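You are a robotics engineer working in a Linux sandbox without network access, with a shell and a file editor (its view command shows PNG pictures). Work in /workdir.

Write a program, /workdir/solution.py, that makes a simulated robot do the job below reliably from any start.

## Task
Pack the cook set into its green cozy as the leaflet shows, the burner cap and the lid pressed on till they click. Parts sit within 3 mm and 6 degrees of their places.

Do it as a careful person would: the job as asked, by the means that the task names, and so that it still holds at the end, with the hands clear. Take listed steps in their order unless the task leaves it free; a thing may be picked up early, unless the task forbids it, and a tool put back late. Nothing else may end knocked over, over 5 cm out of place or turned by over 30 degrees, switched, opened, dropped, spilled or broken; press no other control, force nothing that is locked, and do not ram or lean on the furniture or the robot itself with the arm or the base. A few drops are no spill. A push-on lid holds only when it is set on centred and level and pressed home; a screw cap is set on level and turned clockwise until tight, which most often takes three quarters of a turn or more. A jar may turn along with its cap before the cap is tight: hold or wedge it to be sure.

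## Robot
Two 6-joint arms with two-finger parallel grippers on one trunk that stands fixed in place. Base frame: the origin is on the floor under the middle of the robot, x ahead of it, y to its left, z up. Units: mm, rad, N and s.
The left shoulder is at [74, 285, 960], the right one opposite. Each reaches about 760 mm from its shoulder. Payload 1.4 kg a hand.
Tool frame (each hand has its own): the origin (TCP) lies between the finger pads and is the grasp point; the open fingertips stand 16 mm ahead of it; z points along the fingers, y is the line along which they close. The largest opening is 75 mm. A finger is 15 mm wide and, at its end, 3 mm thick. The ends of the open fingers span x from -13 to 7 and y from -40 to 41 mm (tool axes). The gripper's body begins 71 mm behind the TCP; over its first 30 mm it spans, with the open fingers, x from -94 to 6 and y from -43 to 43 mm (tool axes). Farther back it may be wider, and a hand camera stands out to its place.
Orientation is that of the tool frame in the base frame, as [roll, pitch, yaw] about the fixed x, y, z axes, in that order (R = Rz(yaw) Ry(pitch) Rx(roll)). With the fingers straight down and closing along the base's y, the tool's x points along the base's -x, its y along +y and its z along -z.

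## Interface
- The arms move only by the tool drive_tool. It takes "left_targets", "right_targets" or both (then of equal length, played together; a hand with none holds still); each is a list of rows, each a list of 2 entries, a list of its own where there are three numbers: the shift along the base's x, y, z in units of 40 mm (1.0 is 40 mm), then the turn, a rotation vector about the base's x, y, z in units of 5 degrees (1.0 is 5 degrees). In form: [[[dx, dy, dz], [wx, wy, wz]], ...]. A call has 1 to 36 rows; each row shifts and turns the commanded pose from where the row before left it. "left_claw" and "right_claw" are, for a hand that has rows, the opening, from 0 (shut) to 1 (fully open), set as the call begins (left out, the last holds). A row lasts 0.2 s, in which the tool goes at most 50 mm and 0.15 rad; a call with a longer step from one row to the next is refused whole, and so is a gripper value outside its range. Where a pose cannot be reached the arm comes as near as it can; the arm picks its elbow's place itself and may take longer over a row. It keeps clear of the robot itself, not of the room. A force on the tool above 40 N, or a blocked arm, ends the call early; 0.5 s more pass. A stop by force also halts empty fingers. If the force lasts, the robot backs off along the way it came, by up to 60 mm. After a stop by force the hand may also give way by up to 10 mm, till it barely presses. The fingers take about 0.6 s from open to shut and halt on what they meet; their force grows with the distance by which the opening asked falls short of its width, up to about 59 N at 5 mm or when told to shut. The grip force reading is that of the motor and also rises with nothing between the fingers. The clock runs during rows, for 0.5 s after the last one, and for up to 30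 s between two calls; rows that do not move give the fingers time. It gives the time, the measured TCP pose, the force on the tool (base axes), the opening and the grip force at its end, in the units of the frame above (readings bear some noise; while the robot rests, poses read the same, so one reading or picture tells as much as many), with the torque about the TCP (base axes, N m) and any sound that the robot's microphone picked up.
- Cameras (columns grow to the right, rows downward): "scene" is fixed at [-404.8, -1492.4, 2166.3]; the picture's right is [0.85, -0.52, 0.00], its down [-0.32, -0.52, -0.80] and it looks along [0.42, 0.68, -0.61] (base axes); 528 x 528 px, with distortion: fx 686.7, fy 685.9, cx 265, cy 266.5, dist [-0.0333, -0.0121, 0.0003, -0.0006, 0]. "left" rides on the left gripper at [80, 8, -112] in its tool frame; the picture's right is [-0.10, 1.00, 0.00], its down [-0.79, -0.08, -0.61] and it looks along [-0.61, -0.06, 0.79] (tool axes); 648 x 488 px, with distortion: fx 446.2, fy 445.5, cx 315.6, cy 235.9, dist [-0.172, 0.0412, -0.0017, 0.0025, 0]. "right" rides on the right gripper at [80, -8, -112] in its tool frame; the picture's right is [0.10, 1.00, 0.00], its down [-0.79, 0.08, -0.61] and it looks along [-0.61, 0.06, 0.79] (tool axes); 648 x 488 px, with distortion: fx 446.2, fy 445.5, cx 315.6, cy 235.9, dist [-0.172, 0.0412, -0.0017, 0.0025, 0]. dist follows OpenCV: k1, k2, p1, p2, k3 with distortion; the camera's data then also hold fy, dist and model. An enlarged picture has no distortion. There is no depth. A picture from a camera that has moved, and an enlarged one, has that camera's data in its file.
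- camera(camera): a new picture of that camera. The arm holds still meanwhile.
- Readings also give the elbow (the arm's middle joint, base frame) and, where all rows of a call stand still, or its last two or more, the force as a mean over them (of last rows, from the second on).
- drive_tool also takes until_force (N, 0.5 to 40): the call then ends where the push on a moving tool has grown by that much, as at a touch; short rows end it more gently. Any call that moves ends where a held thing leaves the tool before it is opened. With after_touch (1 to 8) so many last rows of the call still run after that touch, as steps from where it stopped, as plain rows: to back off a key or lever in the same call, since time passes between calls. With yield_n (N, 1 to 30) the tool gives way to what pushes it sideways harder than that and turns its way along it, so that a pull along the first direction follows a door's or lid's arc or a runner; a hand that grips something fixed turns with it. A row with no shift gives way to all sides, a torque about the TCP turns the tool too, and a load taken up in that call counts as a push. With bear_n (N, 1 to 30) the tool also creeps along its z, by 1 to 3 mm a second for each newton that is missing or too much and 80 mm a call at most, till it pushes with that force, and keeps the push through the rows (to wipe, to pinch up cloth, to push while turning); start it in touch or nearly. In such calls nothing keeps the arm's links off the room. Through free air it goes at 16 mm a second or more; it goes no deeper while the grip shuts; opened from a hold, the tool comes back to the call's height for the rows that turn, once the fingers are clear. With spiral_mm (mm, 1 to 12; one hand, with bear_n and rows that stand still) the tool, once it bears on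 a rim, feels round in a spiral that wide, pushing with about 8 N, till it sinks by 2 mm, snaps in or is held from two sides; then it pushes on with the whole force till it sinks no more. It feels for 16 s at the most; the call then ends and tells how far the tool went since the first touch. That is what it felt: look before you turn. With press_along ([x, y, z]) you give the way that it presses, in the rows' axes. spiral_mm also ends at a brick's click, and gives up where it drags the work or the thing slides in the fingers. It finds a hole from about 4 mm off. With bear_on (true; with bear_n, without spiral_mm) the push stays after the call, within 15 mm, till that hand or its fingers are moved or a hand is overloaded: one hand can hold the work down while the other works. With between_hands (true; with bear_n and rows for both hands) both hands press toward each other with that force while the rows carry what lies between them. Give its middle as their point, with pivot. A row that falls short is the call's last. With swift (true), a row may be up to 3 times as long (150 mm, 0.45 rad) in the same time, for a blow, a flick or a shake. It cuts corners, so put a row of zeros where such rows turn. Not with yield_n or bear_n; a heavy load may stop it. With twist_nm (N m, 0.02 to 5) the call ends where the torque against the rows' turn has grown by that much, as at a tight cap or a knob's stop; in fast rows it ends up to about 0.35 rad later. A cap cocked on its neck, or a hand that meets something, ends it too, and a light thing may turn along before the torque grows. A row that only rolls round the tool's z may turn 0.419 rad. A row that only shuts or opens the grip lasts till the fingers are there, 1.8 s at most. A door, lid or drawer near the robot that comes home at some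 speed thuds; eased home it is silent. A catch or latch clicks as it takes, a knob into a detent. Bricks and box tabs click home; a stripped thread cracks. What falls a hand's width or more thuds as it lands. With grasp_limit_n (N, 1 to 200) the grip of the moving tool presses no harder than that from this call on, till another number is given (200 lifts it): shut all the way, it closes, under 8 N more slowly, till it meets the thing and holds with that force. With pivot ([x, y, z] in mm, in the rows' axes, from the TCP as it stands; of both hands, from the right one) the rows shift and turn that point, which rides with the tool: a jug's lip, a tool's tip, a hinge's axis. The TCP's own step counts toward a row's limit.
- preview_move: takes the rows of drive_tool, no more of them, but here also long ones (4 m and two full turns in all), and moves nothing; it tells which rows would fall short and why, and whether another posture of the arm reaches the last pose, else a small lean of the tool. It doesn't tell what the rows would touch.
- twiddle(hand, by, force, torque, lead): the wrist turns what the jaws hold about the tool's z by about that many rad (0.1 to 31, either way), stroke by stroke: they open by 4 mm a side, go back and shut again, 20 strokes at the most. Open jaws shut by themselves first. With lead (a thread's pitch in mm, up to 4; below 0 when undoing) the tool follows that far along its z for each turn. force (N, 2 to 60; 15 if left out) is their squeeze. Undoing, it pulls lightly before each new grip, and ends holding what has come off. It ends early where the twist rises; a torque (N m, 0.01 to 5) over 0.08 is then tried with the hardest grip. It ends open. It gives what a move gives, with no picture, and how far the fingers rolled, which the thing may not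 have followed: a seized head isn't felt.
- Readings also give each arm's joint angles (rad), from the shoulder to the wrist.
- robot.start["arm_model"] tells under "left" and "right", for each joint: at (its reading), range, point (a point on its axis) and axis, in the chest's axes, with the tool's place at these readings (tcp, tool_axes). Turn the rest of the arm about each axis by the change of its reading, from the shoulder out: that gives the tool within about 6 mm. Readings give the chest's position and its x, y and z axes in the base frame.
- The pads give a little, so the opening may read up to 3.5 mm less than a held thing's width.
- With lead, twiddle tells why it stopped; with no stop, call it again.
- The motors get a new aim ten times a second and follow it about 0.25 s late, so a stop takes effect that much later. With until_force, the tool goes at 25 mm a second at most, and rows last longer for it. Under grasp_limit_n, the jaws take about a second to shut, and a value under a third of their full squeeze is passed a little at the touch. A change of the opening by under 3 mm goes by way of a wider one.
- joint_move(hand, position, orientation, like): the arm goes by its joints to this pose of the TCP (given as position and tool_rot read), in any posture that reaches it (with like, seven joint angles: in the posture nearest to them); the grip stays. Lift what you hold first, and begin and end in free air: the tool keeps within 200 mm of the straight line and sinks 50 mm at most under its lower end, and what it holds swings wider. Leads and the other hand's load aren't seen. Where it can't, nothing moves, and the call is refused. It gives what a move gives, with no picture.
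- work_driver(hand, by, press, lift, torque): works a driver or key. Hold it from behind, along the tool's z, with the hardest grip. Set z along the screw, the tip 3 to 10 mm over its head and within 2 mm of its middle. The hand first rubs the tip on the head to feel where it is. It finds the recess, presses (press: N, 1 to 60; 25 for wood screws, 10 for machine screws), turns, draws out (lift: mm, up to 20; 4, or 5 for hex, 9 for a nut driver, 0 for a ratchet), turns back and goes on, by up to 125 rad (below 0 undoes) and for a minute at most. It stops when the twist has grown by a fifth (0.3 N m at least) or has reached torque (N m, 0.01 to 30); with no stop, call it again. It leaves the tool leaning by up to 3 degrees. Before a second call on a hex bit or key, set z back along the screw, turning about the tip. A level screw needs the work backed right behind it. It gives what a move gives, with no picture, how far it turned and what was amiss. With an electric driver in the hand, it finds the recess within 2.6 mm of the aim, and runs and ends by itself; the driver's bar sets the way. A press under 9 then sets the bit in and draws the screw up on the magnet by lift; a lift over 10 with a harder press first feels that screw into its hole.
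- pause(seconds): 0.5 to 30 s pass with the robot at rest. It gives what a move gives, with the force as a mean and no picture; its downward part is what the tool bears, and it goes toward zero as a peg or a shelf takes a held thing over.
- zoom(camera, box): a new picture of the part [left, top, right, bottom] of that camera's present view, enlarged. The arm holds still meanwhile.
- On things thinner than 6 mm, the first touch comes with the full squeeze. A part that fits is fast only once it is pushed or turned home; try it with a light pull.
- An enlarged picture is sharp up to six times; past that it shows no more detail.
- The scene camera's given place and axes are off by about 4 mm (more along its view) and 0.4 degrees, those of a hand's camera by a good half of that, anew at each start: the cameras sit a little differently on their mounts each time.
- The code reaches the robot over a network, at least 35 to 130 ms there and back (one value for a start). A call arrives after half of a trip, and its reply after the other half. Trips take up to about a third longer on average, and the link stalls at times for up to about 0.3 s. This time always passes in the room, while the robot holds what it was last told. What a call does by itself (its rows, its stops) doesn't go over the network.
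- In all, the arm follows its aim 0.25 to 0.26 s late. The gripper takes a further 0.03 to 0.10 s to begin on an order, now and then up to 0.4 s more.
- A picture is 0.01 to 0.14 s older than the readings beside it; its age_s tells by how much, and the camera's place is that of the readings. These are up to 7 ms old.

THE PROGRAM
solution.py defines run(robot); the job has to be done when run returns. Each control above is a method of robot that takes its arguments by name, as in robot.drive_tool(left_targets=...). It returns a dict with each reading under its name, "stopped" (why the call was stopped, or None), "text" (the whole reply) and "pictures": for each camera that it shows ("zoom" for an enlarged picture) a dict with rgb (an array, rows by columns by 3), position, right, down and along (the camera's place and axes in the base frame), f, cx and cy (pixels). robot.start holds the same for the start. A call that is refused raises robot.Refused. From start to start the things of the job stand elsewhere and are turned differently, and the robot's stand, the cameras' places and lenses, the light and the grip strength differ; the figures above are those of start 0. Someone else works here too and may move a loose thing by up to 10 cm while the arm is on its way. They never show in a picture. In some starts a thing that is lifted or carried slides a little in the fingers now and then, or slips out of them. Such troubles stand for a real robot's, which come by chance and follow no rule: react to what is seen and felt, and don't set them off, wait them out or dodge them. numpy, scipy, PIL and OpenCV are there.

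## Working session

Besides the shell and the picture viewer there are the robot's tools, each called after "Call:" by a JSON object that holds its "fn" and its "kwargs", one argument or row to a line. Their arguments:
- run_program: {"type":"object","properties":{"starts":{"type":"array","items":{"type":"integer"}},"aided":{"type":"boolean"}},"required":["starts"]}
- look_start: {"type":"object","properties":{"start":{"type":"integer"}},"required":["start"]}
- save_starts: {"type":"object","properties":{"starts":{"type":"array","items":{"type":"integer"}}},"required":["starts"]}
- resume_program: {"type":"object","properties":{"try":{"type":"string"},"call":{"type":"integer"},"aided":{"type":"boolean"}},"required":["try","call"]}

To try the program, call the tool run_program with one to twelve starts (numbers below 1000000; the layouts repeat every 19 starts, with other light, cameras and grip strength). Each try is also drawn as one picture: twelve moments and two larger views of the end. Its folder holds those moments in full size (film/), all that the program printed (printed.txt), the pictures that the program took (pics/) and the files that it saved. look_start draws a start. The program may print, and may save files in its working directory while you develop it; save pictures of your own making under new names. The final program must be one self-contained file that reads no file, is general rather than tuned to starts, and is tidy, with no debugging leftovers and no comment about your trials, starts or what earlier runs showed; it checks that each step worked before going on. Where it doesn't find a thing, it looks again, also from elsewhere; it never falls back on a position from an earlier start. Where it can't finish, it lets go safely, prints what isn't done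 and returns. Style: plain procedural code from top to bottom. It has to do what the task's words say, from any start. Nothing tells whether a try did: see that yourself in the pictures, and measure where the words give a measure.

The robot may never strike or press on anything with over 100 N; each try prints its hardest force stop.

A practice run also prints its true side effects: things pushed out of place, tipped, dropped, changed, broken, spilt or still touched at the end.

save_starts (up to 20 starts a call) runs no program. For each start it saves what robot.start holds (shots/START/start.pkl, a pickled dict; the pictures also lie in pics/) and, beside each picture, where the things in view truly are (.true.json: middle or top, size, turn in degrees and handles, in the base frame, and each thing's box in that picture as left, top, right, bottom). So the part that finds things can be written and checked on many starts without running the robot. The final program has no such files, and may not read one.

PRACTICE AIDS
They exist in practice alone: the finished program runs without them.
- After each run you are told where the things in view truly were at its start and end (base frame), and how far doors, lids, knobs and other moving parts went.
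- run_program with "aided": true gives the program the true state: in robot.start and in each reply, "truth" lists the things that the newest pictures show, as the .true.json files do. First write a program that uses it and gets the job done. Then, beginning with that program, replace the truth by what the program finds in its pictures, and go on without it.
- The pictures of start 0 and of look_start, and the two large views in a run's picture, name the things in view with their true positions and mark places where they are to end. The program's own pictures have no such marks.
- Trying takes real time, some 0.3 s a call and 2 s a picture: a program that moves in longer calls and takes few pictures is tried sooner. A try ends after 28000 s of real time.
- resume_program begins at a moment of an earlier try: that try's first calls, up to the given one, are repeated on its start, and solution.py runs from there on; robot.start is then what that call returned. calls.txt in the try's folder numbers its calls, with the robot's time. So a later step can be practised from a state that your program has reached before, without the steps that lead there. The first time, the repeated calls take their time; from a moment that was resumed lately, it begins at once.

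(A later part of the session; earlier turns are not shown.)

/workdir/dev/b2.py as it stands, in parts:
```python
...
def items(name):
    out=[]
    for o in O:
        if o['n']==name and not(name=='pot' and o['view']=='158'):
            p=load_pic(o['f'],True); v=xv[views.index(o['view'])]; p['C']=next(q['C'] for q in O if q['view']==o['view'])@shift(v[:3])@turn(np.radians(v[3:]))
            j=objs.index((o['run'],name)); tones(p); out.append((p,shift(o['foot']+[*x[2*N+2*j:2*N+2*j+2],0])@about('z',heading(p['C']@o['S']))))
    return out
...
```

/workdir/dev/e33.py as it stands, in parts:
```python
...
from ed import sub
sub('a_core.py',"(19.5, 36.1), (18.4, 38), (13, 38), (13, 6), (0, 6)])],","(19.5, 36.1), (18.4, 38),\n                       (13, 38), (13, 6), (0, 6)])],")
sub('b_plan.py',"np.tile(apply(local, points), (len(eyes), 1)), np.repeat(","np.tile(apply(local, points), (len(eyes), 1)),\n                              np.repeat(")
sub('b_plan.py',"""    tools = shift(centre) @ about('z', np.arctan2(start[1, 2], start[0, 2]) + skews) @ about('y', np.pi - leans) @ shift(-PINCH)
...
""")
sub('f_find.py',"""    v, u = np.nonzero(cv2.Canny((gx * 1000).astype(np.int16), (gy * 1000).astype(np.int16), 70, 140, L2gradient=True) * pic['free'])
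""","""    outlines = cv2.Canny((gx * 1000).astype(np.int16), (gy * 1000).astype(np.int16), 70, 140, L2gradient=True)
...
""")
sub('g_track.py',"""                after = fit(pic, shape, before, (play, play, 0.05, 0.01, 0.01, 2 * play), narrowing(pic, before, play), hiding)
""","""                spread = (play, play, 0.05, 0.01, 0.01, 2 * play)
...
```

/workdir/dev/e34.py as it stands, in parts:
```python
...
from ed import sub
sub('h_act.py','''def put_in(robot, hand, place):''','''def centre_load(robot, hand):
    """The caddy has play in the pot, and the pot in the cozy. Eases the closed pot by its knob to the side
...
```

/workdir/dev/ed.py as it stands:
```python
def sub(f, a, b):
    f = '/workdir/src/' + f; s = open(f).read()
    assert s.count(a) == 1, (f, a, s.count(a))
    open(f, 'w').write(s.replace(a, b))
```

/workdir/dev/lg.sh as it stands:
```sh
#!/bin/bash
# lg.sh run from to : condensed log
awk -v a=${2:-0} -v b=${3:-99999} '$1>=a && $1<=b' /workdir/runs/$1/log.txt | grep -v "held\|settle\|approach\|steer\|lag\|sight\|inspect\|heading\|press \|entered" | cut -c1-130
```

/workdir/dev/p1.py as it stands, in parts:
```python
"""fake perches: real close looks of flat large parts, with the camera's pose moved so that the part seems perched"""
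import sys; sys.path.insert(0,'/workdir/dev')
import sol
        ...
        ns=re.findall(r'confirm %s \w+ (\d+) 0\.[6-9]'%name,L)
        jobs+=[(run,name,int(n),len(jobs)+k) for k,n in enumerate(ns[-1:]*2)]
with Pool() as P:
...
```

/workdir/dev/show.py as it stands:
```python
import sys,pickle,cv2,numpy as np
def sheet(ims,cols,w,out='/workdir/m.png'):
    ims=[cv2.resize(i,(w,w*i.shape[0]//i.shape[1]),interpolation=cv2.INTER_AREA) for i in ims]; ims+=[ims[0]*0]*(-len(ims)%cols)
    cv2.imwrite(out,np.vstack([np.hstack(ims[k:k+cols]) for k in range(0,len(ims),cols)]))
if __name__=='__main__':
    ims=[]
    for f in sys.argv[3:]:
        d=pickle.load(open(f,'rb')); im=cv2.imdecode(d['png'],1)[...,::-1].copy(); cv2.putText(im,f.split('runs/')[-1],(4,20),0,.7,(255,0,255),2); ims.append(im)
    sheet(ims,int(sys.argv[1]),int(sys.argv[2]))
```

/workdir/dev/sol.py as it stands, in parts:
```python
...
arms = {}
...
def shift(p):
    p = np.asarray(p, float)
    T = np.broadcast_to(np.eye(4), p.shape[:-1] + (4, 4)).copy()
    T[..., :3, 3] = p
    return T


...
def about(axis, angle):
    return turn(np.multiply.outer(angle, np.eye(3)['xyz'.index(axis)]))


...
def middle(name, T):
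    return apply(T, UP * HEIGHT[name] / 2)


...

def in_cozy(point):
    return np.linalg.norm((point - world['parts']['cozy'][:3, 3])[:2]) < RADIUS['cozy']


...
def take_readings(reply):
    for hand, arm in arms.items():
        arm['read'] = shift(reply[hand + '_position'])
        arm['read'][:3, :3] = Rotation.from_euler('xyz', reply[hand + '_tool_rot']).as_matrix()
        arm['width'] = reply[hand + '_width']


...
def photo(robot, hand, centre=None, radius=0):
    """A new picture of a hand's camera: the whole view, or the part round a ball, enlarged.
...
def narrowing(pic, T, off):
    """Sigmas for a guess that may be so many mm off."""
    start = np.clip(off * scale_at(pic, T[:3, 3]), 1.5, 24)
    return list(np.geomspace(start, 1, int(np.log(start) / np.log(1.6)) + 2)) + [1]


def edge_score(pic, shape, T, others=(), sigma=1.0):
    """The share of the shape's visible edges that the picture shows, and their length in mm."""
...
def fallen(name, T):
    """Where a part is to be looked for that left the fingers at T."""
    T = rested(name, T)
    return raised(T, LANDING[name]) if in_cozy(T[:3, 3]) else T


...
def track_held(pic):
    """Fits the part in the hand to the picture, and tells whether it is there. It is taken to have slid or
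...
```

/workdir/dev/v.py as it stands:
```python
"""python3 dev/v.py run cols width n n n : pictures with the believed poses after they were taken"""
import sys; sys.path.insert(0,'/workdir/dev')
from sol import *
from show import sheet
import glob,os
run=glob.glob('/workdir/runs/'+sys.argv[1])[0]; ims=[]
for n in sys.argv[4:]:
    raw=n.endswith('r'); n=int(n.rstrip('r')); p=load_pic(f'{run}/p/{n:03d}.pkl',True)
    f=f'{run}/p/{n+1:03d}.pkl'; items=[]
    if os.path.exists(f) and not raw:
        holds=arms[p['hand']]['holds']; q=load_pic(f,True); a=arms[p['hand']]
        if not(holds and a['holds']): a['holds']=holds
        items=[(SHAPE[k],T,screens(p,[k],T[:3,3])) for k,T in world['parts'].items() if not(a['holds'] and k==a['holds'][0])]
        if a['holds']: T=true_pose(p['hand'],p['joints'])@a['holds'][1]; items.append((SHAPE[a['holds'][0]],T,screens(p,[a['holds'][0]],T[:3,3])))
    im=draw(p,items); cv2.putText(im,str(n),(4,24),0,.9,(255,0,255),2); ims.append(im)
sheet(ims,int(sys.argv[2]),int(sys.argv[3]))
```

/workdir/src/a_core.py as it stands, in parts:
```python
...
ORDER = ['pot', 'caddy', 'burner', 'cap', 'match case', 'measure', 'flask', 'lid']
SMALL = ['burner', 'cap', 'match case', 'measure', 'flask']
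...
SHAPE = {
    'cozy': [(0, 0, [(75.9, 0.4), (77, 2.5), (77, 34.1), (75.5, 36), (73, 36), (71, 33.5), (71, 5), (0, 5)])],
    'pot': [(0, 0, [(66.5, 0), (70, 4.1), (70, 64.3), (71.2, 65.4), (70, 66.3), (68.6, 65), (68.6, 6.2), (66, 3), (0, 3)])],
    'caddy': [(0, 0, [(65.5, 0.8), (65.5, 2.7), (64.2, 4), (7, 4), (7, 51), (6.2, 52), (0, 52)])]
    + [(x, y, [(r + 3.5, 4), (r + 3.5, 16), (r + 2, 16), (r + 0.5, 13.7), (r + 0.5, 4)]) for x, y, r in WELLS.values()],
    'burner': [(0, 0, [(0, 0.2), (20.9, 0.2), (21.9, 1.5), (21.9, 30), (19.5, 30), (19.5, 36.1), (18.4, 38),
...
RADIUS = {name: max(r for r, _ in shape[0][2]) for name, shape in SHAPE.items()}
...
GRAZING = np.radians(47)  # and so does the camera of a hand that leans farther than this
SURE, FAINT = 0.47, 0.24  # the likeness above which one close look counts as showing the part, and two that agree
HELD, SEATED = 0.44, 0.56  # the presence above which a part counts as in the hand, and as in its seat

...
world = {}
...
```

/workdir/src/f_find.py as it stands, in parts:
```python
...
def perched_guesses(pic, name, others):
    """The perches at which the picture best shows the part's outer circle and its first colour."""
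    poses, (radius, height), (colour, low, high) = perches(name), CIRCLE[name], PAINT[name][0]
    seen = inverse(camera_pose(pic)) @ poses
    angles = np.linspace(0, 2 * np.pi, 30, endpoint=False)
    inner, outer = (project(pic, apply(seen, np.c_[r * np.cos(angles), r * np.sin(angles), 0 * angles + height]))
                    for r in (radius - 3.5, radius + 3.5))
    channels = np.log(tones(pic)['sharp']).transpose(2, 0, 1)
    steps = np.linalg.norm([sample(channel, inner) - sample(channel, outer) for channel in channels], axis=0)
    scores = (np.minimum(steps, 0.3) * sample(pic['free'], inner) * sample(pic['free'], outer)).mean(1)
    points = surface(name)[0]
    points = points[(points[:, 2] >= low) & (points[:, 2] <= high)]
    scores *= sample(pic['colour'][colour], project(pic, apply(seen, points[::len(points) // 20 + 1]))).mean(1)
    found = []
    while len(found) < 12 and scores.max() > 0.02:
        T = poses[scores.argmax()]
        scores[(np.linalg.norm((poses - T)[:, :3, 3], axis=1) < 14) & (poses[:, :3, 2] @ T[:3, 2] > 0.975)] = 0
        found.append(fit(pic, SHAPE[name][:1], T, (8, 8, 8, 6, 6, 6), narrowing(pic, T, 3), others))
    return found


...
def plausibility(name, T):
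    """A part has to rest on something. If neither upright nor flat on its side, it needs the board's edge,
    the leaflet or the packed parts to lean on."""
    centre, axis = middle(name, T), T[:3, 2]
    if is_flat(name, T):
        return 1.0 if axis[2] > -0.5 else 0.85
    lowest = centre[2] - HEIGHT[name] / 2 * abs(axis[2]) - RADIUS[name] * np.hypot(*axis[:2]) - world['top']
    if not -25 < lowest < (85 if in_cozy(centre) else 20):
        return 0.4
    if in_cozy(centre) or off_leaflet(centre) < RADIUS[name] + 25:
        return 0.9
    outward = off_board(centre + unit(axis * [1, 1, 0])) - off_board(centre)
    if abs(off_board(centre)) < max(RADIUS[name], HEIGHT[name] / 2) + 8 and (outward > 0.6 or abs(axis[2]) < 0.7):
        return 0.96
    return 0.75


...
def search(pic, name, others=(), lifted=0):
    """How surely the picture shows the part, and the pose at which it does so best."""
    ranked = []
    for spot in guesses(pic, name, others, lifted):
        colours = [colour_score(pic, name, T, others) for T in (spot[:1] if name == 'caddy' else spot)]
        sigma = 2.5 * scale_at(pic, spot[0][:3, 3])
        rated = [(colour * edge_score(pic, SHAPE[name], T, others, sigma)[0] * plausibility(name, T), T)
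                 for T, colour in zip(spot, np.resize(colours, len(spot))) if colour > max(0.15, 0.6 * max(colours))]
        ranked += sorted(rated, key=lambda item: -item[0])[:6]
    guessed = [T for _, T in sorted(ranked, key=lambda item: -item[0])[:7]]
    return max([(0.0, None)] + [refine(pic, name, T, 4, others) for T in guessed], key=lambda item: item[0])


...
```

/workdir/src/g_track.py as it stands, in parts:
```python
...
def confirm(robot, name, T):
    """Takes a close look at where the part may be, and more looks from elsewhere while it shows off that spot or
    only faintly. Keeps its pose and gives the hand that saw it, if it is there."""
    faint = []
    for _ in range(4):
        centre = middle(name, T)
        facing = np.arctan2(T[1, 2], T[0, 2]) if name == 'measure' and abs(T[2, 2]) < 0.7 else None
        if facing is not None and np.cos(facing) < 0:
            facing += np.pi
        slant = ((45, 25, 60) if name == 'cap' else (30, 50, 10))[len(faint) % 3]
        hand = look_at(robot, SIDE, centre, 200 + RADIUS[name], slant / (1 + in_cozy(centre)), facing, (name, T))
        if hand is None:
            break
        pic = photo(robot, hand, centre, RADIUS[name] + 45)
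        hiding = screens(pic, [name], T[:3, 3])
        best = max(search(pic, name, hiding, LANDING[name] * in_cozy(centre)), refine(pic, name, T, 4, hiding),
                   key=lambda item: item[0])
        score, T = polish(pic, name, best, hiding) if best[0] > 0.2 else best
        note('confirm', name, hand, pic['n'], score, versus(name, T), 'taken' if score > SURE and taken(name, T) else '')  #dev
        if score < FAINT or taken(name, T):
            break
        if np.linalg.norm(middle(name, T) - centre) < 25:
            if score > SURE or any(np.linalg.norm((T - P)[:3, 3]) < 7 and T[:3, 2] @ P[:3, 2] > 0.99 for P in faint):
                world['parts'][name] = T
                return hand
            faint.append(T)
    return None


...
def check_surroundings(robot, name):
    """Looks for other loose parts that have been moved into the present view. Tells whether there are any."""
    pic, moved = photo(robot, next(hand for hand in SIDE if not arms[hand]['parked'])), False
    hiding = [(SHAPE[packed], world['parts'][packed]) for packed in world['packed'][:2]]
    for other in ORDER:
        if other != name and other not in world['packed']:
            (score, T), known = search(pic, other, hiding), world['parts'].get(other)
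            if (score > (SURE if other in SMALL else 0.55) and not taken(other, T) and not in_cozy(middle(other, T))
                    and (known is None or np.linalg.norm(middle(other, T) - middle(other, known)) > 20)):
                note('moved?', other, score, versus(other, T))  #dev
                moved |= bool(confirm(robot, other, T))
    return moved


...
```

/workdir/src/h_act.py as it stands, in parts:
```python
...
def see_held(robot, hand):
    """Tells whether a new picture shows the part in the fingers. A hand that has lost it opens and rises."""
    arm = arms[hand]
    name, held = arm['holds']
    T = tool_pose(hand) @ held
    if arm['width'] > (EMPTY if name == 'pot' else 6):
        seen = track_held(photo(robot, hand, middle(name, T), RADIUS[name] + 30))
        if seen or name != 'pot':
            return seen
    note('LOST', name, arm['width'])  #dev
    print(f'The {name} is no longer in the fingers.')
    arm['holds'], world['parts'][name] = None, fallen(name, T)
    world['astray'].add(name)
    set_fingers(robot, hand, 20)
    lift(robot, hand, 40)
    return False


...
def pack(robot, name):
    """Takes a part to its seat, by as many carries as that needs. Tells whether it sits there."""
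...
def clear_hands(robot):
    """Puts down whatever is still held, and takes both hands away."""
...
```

```bash
cd /workdir && cat > /tmp/e2.py <<'EOF'
import sys; sys.path.insert(0,'/workdir/dev')
from ed import sub
sub('f_find.py', '''narrowing(pic, T, 3), others))
    return found
''', '''narrowing(pic, T, 3), others))
    return sorted(found, key=lambda T: -edge_score(pic, SHAPE[name][:1], T, others)[0])[:2]
''')
sub('f_find.py', "ranked += sorted(rated, key=lambda item: -item[0])[:6]", "ranked += sorted(rated, key=lambda item: -item[0])[:6 if name in SMALL else 2]")
sub('f_find.py', "    if in_cozy(centre) or off_leaflet", "    if in_cozy(centre, RADIUS[name]) or off_leaflet")
sub('b_plan.py', '''def in_cozy(point):
    return np.linalg.norm((point - world['parts']['cozy'][:3, 3])[:2]) < RADIUS['cozy']''', '''def in_cozy(point, margin=0.0):
    return np.linalg.norm((point - world['parts']['cozy'][:3, 3])[:2]) < RADIUS['cozy'] + margin''')
sub('a_core.py', '''SURE, FAINT = 0.47, 0.24  # the likeness above which one close look counts as showing the part, and two that agree
''', '''SURE = {name: 0.47 if name in SMALL else 0.55 for name in ORDER}  # the likeness above which one close look shows a part
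FAINT = 0.24  # and above which two looks that agree do
''')
sub('g_track.py', "if score > SURE or any(", "if score > SURE[name] or any(")
sub('g_track.py', "score > SURE and taken", "score > SURE[name] and taken")
sub('g_track.py', "(score > (SURE if other in SMALL else 0.55) and", "(score > SURE[other] and")
EOF
python3 /tmp/e2.py && python3 build.py && python3 build.py dev/sol.py && grep -n SURE solution.py | cut -c1-140 && sed -i 's/len(jobs)+k)/1000+len(jobs)+k)/' dev/p1.py && OMP_NUM_THREADS=1 python3 dev/p1.py | awk '{n++; if ($(NF-2)>1.5 || $(NF-3)<0.56) print} END{print n}'; grep " confirm lid " runs/02[7-9]*/log.txt runs/033*/log.txt | awk '$7<0.56' | cut -c1-140
```

```text
104:SURE = {name: 0.47 if name in SMALL else 0.55 for name in ORDER}  # the likeness above which one close look shows a part
1352:        note('confirm', name, hand, pic['n'], score, versus(name, T), 'taken' if score > SURE[name] and taken(name, T) else '')  #dev
1356:            if score > SURE[name] or any(np.linalg.norm((T - P)[:3, 3]) < 7 and T[:3, 2] @ P[:3, 2] > 0.99 for P in faint):
1405:            if (score > SURE[other] and not taken(other, T) and not in_cozy(middle(other, T))
72
runs/027_start25/log.txt:  228 confirm lid left 39 0.40 [-22.5 -431.0 -0.5] tilt 19.1/0 
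runs/027_start25/log.txt:  235 confirm lid left 40 0.09 [110.6 -509.5 80.3] tilt 11.0/0 
runs/027_start37/log.txt:  294 confirm lid left 45 0.00 no truth 
runs/027_start37/log.txt:  876 confirm lid left 139 0.55 [10.3 -13.9 -4.4] tilt 5.5/6 
runs/027_start38/log.txt:  307 confirm lid left 48 0.00 no truth 
runs/028_start45/log.txt:   88 confirm lid left 16 0.16 [-223.0 -174.0 -0.6] tilt 0.1/6 
runs/029_start64/log.txt:  798 confirm lid left 128 0.53 [2.6 -5.7 -1.6] tilt 5.4/6 
runs/029_start83/log.txt:  801 confirm lid left 122 0.53 [2.9 -8.5 -1.6] tilt 5.9/6 
```

Call:
{"fn": "run_program", "kwargs": {
  "starts": [231],
  "aided": true
}}

```text
start 231: the program ran to its end; ended at 879 s after 432 calls; force stops 0; side effects: none; picture: runs/035_start231/film.png
truly, at the start (base frame, mm): wide camp pot middle [377.0, 255.0, 782.0], turned -107.0 degrees; orange caddy middle [434.0, -150.0, 775.0], turned -90.0 degrees; brass spirit burner middle [550.0, -135.0, 768.0], turned 95.0 degrees; small fuel flask middle [451.0, -279.0, 774.0], turned 93.0 degrees; blue fuel measure middle [301.0, -73.0, 761.0], turned -30.0 degrees; yellow match case middle [660.0, -230.0, 751.0], turned -97.0 degrees; black burner cap middle [377.0, 45.0, 756.0], turned -178.0 degrees; wide camp pot lid middle [629.0, 384.0, 758.0], turned 93.0 degrees; cook set board middle [479.0, 30.0, 744.0], turned -90.0 degrees; green pot cozy middle [504.0, 30.0, 767.0], turned -90.0 degrees; teal pack towel middle [515.0, -712.0, 761.0]
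truly, at the end (base frame, mm): wide camp pot middle [505.0, 30.0, 787.0], turned -179.0 degrees; orange caddy middle [507.0, 30.0, 783.0], turned -91.0 degrees; brass spirit burner middle [509.0, 66.0, 780.0], turned 158.0 degrees; blue fuel measure middle [503.0, -13.0, 782.0], turned -2.0 degrees; yellow match case middle [465.0, 22.0, 787.0], turned 177.0 degrees; black burner cap middle [509.0, 66.0, 798.0], turned 122.0 degrees; wide camp pot lid middle [505.0, 30.0, 827.0], turned 68.0 degrees
The pot is no longer in the fingers.
The cook set is packed.
```

```bash
cd /workdir && bash dev/lg.sh 035_start231 170 400; grep -n "REPLY\|TRUE" runs/035_start231/log.txt | tail -30 | cut -c1-170
```

```text
  173 confirm match case right 26 0.66 [2.0 -12.1 -2.8] tilt 90.3/90 
  173 PLAN pot left True g0 lean 25 cost 0.5 (pick 0.2 put 0.3)
  183    packed 27 0.83 2192.28 [0.1 -0.4 -0.0]
  196   grip width 2.10 off [0.2 0.3 0.5]
  197 LOST pot 6.70
  206 confirm pot left 31 0.82 [6.3 -5.3 -2.2] tilt 0.4/0 
  206 PLAN pot left True g1 lean 20 cost 0.5 (pick 0.1 put 0.3)
  223   grip width 3.10 off [0.7 0.6 0.9]
  230   past [45.0 77.9 10.0] -25.76
  234    packed 37 0.79 954.90 [0.4 2.1 0.3]
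  261   slide 0.45 [2.7 -3.6 -4.0 -4.0 -4.0 2.4 10.2] [inf inf inf inf inf inf 2.5]
  271    packed 43 0.80 2739.27 [1.1 1.4 0.3]
  271 seated? pot 44 0.80 miss [-0.3 0.2 -0.1] 0.50 yaw -69.8 TRUE pot-cozy [1.0 0.0] est [0.0 0.0]
  279 confirm caddy right 45 0.84 [2.4 -7.3 -2.1] tilt 0.0/0 yaw -90.2/-90 
  279 PLAN caddy right True g0 lean 30 cost 0.5 (pick 0.3 put 0.2)
  288    packed 47 0.83 2585.89 [-2.9 -1.8 -0.1]
  300   grip width 12.90 off [0.2 -0.4 -0.8]
  308    packed 51 0.82 196.76 [1.3 -0.8 -0.1]
  310    packed 52 0.86 205.84 [-0.4 0.8 -0.1]
  313    packed 53 0.88 312.19 [0.5 -0.8 -0.1]
  316    packed 54 0.83 366.94 [-0.6 0.6 -0.0]
  318    packed 55 0.85 299.26 [0.6 -0.4 -0.1]
  321    packed 56 0.86 392.98 [-0.1 0.2 0.1]
  342    packed 57 0.76 3659.56 [-1.7 0.5 1.8]
  342 seated? caddy 58 0.81 miss [-0.8 0.9 -0.0] 0.21 yaw 0.2 TRUE [0.0 1.0 0.1] t0
  346 confirm burner right 59 0.79 [3.9 -10.2 -2.9] tilt 0.3/0 
  346 PLAN burner right True g1 lean 35 cost 1.4 (pick 0.8 put 0.6)
  362   grip width 42.10 off [-0.2 -0.2 -0.1]
  370    packed 64 0.82 1315.73 [0.9 0.0 -1.3]
  372    packed 65 0.83 1195.71 [0.1 0.4 0.6]
  377    packed 66 0.83 1761.38 [-0.6 -0.4 -0.6]
  396    packed 67 0.77 3847.51 [-0.3 0.5 0.7]
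  396 seated? burner 68 0.84 miss [0.2 -0.2 0.4] 0.16 yaw 170.2 TRUE [0.0 0.0 0.0] t0
  400 confirm cap right 69 0.87 [4.8 -5.1 -1.1] tilt 0.3/0 
  400 PLAN cap left True g1 lean 20 cost 3.2 (pick 1.2 put 2.0)
154:  455 REPLY left None {'heard': 'snap'}
157:  467 inspect left 78 TRUE pot-cozy [2.0 0.0] est [0.0 0.0]
158:  467 seated? cap 79 0.69 miss [0.2 0.0 0.7] 0.31 yaw -3.4 TRUE [0.0 0.0 0.2] t0
204:  649   steer 106 0.00 h 72.83 miss [-0.8 -0.4 -2.7] 0.24 TRUE [-0.8 -0.7 70.5] t0
207:  653   steer 107 0.00 h 18 miss [1.7 -0.8 3.0] 0.23 TRUE [1.2 -0.7 21.5] t1
210:  656   steer 108 0.00 h 18 miss [-0.7 0.1 -1.5] 0.21 TRUE [-0.8 0.3 17.5] t0
212:  661   entered True TRUE [0.3 0.5 5.5] t0
215:  674 inspect left 109 TRUE pot-cozy [2.0 0.0] est [0.0 0.0]
216:  674 seated? match case 110 0.71 miss [-0.5 -0.0 0.5] 0.58 yaw 70.1 TRUE [1.3 -0.5 0.5] t0
229:  700   steer 116 0.00 h 72.88 miss [1.0 1.2 0.1] 0.29 TRUE [0.5 1.8 73.0] t0
232:  705   steer 117 0.00 h 18 miss [-1.9 2.3 -2.8] 0.47 TRUE [-1.5 2.8 16.0] t0
235:  707   steer 118 0.00 h 18 miss [-1.3 0.2 -0.5] 0.09 TRUE [-0.5 0.8 18.0] t0
238:  710   steer 119 0.00 h 18 miss [0.2 -0.2 1.4] 0.05 TRUE [0.5 -0.2 20.0] t0
240:  716   entered True TRUE [0.5 0.8 4.0] t0
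243:  729 inspect left 120 TRUE pot-cozy [2.0 0.0] est [0.0 0.0]
244:  729 seated? measure 121 0.87 miss [-1.1 -0.8 1.4] 0.30 yaw 75.1 TRUE [0.5 -0.2 0.0] t0
248:  743 inspect right 124 TRUE pot-cozy [2.0 0.0] est [0.0 0.0]
259:  765   steer 128 0.00 h 72.77 miss [-0.7 0.2 -0.2] 0.21 TRUE [-0.3 0.3 72.5] t0
262:  770   steer 129 0.00 h 18 miss [-0.9 -0.3 2.2] 0.05 TRUE [-0.3 0.3 20.5] t0
264:  775   entered True TRUE [-0.7 -0.3 1.5] t0
267:  788 inspect right 130 TRUE pot-cozy [1.0 0.0] est [0.0 0.0]
268:  788 seated? flask 131 0.78 miss [0.3 -0.7 0.9] 0.19 yaw 169.4 TRUE [0.3 -0.3 0.5] t0
272:  802 inspect left 134 TRUE pot-cozy [1.0 0.0] est [0.0 0.0]
285:  830   steer 140 0.00 h 20.12 miss [-4.4 1.0 -4.0] 1.10 TRUE [-4.0 1.0 15.4] t1
289:  836   steer 141 0.00 h 20.12 miss [-0.0 1.9 -1.5] 0.40 TRUE [0.0 2.0 18.4] t0
292:  842   steer 142 0.00 h 13 miss [-0.7 -0.4 -1.5] 0.13 TRUE [0.0 -1.0 11.4] t0
294:  847   entered True TRUE [1.0 0.0 2.4] t0
297:  858 REPLY left None {'heard': 'snap'}
301:  873 inspect left 143 TRUE pot-cozy [0.0 -1.0] est [0.0 0.0]
302:  873 seated? lid 144 0.82 miss [0.7 0.8 0.2] 0.35 yaw 51.5 TRUE [0.0 0.0 1.4] t0
```

```bash
cd /workdir && awk '$1>=190 && $1<=232' runs/035_start231/log.txt | cut -c1-170; OMP_NUM_THREADS=1 python3 dev/v.py 035_start231 3 600 29 30r 31r 34r 35r 36r; grep "LOST" runs/0[23]*/log.txt | cut -c1-80
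```

```text
  191   settle [-0.1 -0.4 1.0] droop [1.0 -1.1 -1.6 3.6 0.3 -1.0]
  191   approach 29 0.75 15.26 0.73 moved [0.1 -0.6 -0.2] [-0.1 -0.0 0.0]
  194     lag [-0.2 -0.3 0.5]
  196   grip width 2.10 off [0.2 0.3 0.5]
  197   held 30 0.34 0.40 moved [11.6 2.3 6.3] [-3.0 -0.6 1.4]
  197 LOST pot 6.70
  206 confirm pot left 31 0.82 [6.3 -5.3 -2.2] tilt 0.4/0 
  206 PLAN pot left True g1 lean 20 cost 0.5 (pick 0.1 put 0.3)
  214   approach 33 0.74 15.68 0.73 moved [1.9 0.0 0.9] [0.2 -0.2 0.0]
  218   settle [0.0 -0.2 0.2] droop [0.0 -1.3 1.5 -2.0 -0.7 -1.2]
  218   approach 34 0.71 15.73 0.69 moved [0.4 0.3 -0.1] [0.1 0.1 -0.0]
  222     lag [0.5 -0.1 1.1]
  223   grip width 3.10 off [0.7 0.6 0.9]
  225   held 35 0.71 0.71 moved [0.2 -1.1 -0.8] [-0.3 0.2 0.1]
  225   heading 0.00 0.34
  230   past [45.0 77.9 10.0] -25.76
runs/021_start15/log.txt:  359 LOST burner 44.30
runs/022_start5/log.txt:  608 LOST measure 0.00
runs/022_start5/log.txt:  634 LOST measure 0.20
runs/022_start5/log.txt:  661 LOST measure 0.00
runs/022_start5/log.txt:  704 LOST measure 0.00
runs/022_start5/log.txt:  730 LOST measure 0.20
runs/025_start16/log.txt:  605 LOST lid 0.20
runs/025_start18/log.txt:  255 LOST caddy 0.10
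runs/025_start7/log.txt:  364 LOST burner 0.10
runs/027_start24/log.txt:  747 LOST lid 0.10
runs/027_start37/log.txt:  524 LOST cap 0.00
runs/028_start47/log.txt:  665 LOST lid 0.00
runs/029_start94/log.txt:  383 LOST burner 0.00
runs/033_start51/log.txt:  324 LOST burner 0.00
runs/035_start231/log.txt:  197 LOST pot 6.70
```

View /workdir/m.png

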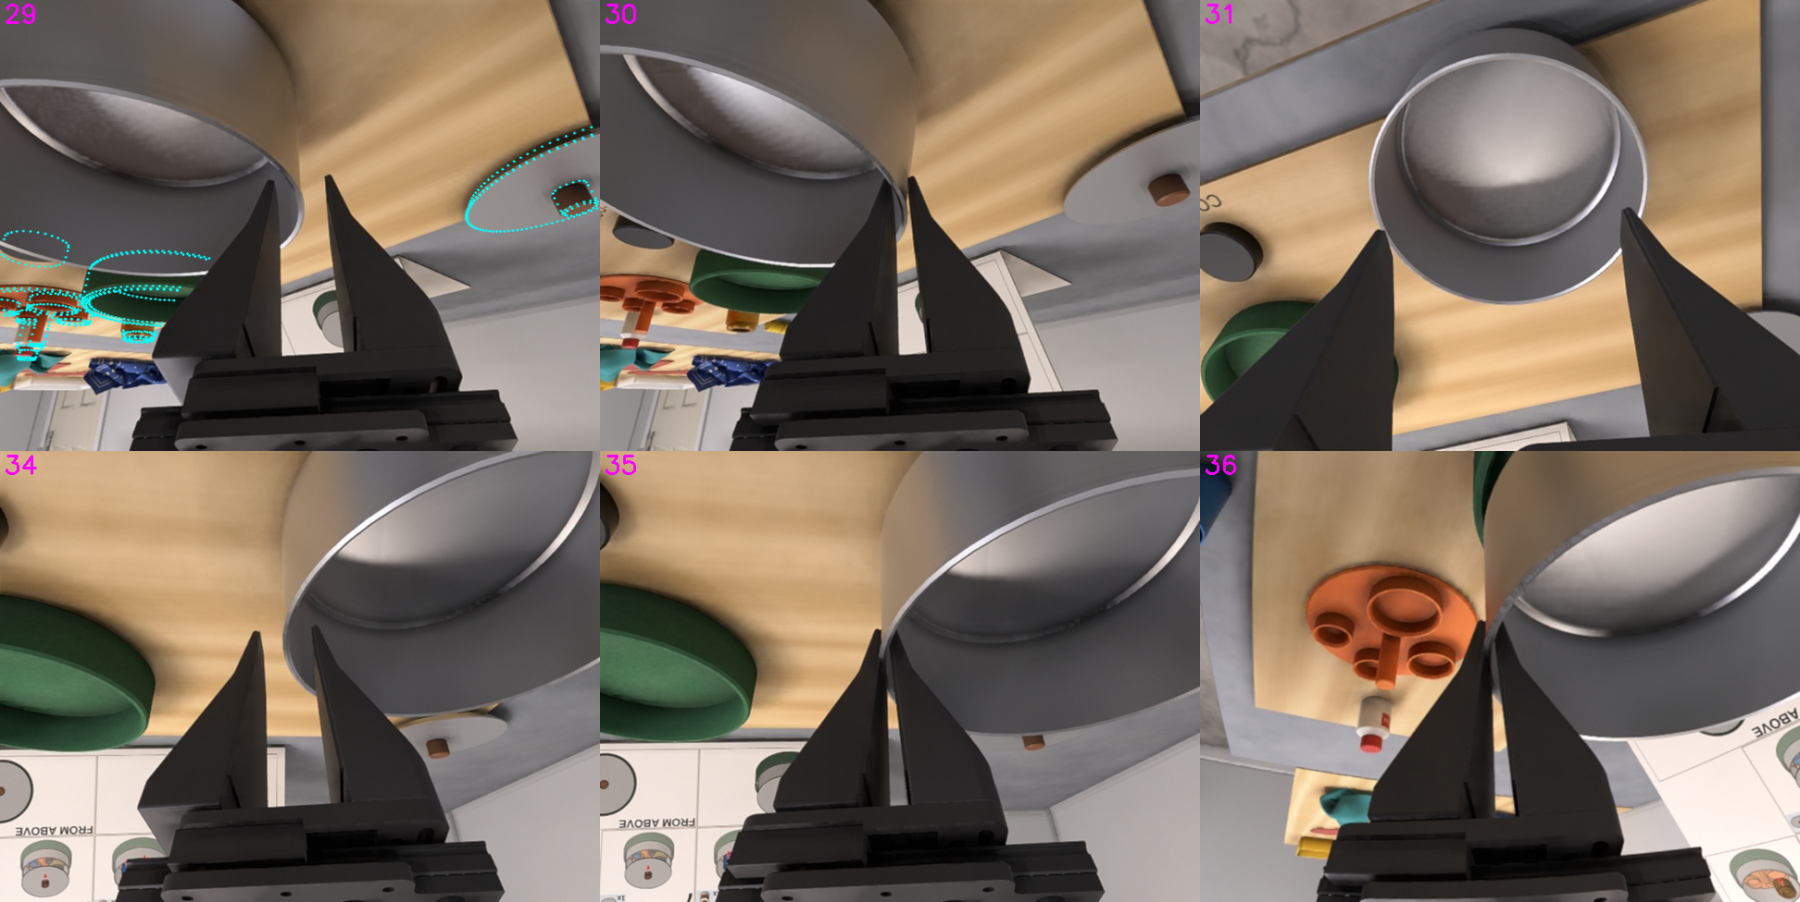

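```bash
cd /workdir && grep -n "def see_held" -A20 src/h_act.py && cat > /tmp/e3.py <<'EOF'
import sys; sys.path.insert(0,'/workdir/dev')
from ed import sub
sub('h_act.py', '''        seen = track_held(photo(robot, hand, middle(name, T), RADIUS[name] + 30))
        if seen or name != 'pot':
            return seen
''', '''        return track_held(photo(robot, hand, middle(name, T), RADIUS[name] + 30))
''')
EOF
python3 /tmp/e3.py && python3 build.py && python3 build.py dev/sol.py && cat > dev/resume231.py <<'EOF'
import sys,pickle,base64; sys.path.insert(0,'/workdir/dev')
d=pickle.load(open('/workdir/runs/035_start231/p/047.pkl','rb'))
blob=base64.b64encode(pickle.dumps((d['arms'],d['world']))).decode()
open('/workdir/solution.py','a').write('''

def run(robot):
    import base64
    a, w = pickle.loads(base64.b64decode(%r))
    arms.update(a); world.update(w); world['astray'] = {'caddy'}; world['inspector'] = None
    take_readings(robot.start)
    for hand, arm in arms.items():
        arm['lens'] = robot.camera(camera=hand)['pictures'][hand]
        arm['command'], arm['holds'], arm['parked'] = arm['read'], None, hand == 'left'
    world['parts']['caddy'] = fallen('caddy', shift([490, 0, 850]) @ about('z', -np.pi / 2))
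    print([pack(robot, name) for name in ('caddy', 'burner')])
    clear_hands(robot)
''' % blob)
EOF
python3 dev/resume231.py; grep -h "grip width" runs/02[7-9]*/log.txt runs/033*/log.txt | awk '$4<6{print $4}' | sort -n | uniq -c | tr '\n' ' '
```

```text
91:def see_held(robot, hand):
92-    """Tells whether a new picture shows the part in the fingers. A hand that has lost it opens and rises."""
93-    arm = arms[hand]
94-    name, held = arm['holds']
95-    T = tool_pose(hand) @ held
96-    if arm['width'] > (EMPTY if name == 'pot' else 6):
97-        seen = track_held(photo(robot, hand, middle(name, T), RADIUS[name] + 30))
98-        if seen or name != 'pot':
99-            return seen
100-    note('LOST', name, arm['width'])  #dev
101-    print(f'The {name} is no longer in the fingers.')
102-    arm['holds'], world['parts'][name] = None, fallen(name, T)
103-    world['astray'].add(name)
104-    set_fingers(robot, hand, 20)
105-    lift(robot, hand, 40)
106-    return False
107-
108-
109-def best_heading(hand, place):
110-    """The place, turned about the upright so that the hand gets there best with the part as it is held."""
111-    name, held = arms[hand]['holds']
      1 0.00       1 2.00       1 2.10       3 2.20       5 2.40       6 2.50       6 2.60       8 2.70       7 2.80       4 2.90       5 3.00       2 3.10 
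```

Call:
{"fn": "resume_program", "kwargs": {
  "try": "034_start231",
  "call": 136,
  "aided": true
}}

```text
start 231: the program ran to its end; ended at 513 s after 90 calls; force stops 0; side effects: none; picture: runs/036_start231/film.png
truly, at the start (base frame, mm): wide camp pot middle [377.0, 255.0, 782.0], turned -107.0 degrees; orange caddy middle [434.0, -150.0, 775.0], turned -90.0 degrees; brass spirit burner middle [550.0, -135.0, 768.0], turned 95.0 degrees; small fuel flask middle [451.0, -279.0, 774.0], turned 93.0 degrees; blue fuel measure middle [301.0, -73.0, 761.0], turned -30.0 degrees; yellow match case middle [660.0, -230.0, 751.0], turned -97.0 degrees; black burner cap middle [377.0, 45.0, 756.0], turned -178.0 degrees; wide camp pot lid middle [629.0, 384.0, 758.0], turned 93.0 degrees; cook set board middle [479.0, 30.0, 744.0], turned -90.0 degrees; green pot cozy middle [504.0, 30.0, 767.0], turned -90.0 degrees; teal pack towel middle [515.0, -712.0, 761.0]
truly, at the end (base frame, mm): wide camp pot middle [508.0, 31.0, 787.0], turned -79.0 degrees; orange caddy middle [509.0, 31.0, 783.0], turned -90.0 degrees; brass spirit burner middle [509.0, 67.0, 780.0], turned 174.0 degrees; small fuel flask middle [451.0, -279.0, 774.0], turned 93.0 degrees; blue fuel measure middle [301.0, -73.0, 761.0], turned -30.0 degrees; yellow match case middle [660.0, -230.0, 751.0], turned -97.0 degrees; black burner cap middle [377.0, 45.0, 756.0], turned -178.0 degrees; wide camp pot lid middle [629.0, 384.0, 758.0], turned 93.0 degrees
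[True, True]
```

```bash
cd /workdir && cut -c1-150 runs/036_start231/log.txt | head -50; OMP_NUM_THREADS=1 python3 dev/v.py 036_start231 4 450 1 2 3 4 5 6 7 8
```

```text
  315 REPLY right None {'right hand out of reach, approached as far as the arm can': 'row 19 (row 19: the arm would meet the other arm; short by 14.0 
  316 confirm caddy right 1 0.64 [54.3 61.5 -74.8] tilt 1.0/0 yaw 99.4/-84 
  333 confirm caddy left 2 0.47 [5.6 -5.8 -30.4] tilt 8.4/0 yaw -77.6/-84 
  348 confirm caddy left 3 0.69 [4.2 -6.1 1.6] tilt 0.2/0 yaw -85.1/-84 
  357 confirm caddy left 4 0.65 [4.5 -5.7 1.6] tilt 0.3/0 yaw -85.1/-84 
  357 moved? flask 0.81 [-1.1 -49.6 -10.3] tilt 90.0/0
  377 confirm flask right 6 0.78 [1.6 -7.7 -2.1] tilt 0.2/0 
  382 confirm flask right 7 0.77 [2.1 -8.0 -1.7] tilt 0.4/0 
  382 PLAN caddy left True g0 lean 35 cost 0.5 (pick 0.5 put 0.0)
  392    packed 8 0.84 1752.83 [0.1 -2.8 0.6]
  392 inspect left 8 TRUE pot-cozy [1.0 1.0] est [0.0 0.0]
  394   approach 9 0.85 23.91 0.84 moved [-0.3 -1.1 -2.6] [0.1 -0.2 0.1]
  398   settle [-0.6 1.2 -4.4] droop [-0.4 5.1 1.3 -0.0 1.9 2.0]
  401   settle [0.2 0.3 -1.8] droop [-0.6 7.2 0.1 0.8 2.1 2.0]
  401   approach 10 0.82 29.96 0.82 moved [0.5 0.7 -0.5] [-0.0 -0.0 0.2]
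  404     lag [-1.2 -0.0 0.8]
  406   grip width 12.80 off [0.1 0.4 1.3]
  407   held 11 0.79 0.79 moved [-0.6 -0.0 0.2] [0.1 0.3 -0.1]
  407   heading 0.00 0.01
  412   settle [3.4 -0.7 -2.3] droop [-0.3 9.7 -9.5 -0.7 2.9 -1.2]
  412   held 12 0.79 0.79 moved [0.1 -0.0 -0.0] [0.1 -0.0 0.1]
  412    packed 12 0.82 176.11 [1.0 0.6 -0.1]
  412   steer 12 0.00 h 77.30 miss [-4.6 0.1 2.4] 0.28 TRUE [-4.0 0.0 80.1] t0
  414   settle [0.2 -1.1 -0.6] droop [0.6 9.8 -8.3 -3.5 4.0 -0.6]
  414   held 13 0.79 0.79 moved [-0.0 -0.0 0.0] [0.0 -0.0 0.0]
  414    packed 13 0.80 194.16 [0.7 1.0 -0.1]
  414   steer 13 0.00 h 77.30 miss [-1.0 0.1 0.7] 0.22 TRUE [-1.0 -1.0 78.1] t0
  417   settle [0.4 0.3 0.8] droop [0.4 9.4 -8.3 -3.6 4.2 -0.4]
  417    packed 14 0.78 333.36 [-0.6 -0.6 -0.2]
  417   steer 14 0.00 h 69 miss [0.1 0.4 -0.4] 0.10 TRUE [1.0 0.0 69.1] t0
  423     lag [0.1 -0.5 -0.2]
  423   entered True TRUE [0.0 0.0 55.1] t0
  430     lag [0.8 -0.6 1.7]
  440    packed 15 0.78 4471.63 [0.3 -0.7 -0.3]
  440 inspect left 15 TRUE pot-cozy [0.0 1.0] est [0.0 0.0]
  440 seated? caddy 16 0.81 miss [-0.9 0.2 1.0] 0.19 yaw -0.4 TRUE [1.0 0.0 0.1] t0
  448 confirm burner right 17 0.80 [2.9 -8.1 -2.7] tilt 0.2/0 
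  448 PLAN burner right True g1 lean 35 cost 1.4 (pick 0.8 put 0.6)
  456    packed 19 0.81 3695.53 [-1.7 0.1 1.1]
  456 inspect right 19 TRUE pot-cozy [0.0 1.0] est [0.0 0.0]
  459   approach 20 0.85 25.33 0.82 moved [1.3 -2.6 -0.4] [-0.1 0.1 -0.0]
  463   settle [-2.4 -0.5 1.0] droop [-0.5 -7.7 11.6 -5.3 -1.8 4.3]
  465   settle [-0.5 -0.4 0.9] droop [-0.5 -9.7 13.8 -6.4 -1.5 4.6]
  465   approach 21 0.87 25.81 0.82 moved [-0.5 2.0 0.3] [-0.0 0.0 0.0]
  468     lag [0.4 0.3 0.1]
  470   grip width 42.40 off [0.3 -0.2 0.0]
  471   held 22 0.83 0.83 moved [-0.2 0.1 0.2] [-0.1 0.0 0.1]
  471   heading 0.00 0.55
  479   settle [0.0 -0.3 3.8] droop [-1.3 -8.0 7.0 -3.9 -3.0 2.8]
  479   held 23 0.82 0.82 moved [0.2 0.0 -0.3] [-0.0 -0.1 0.0]
```

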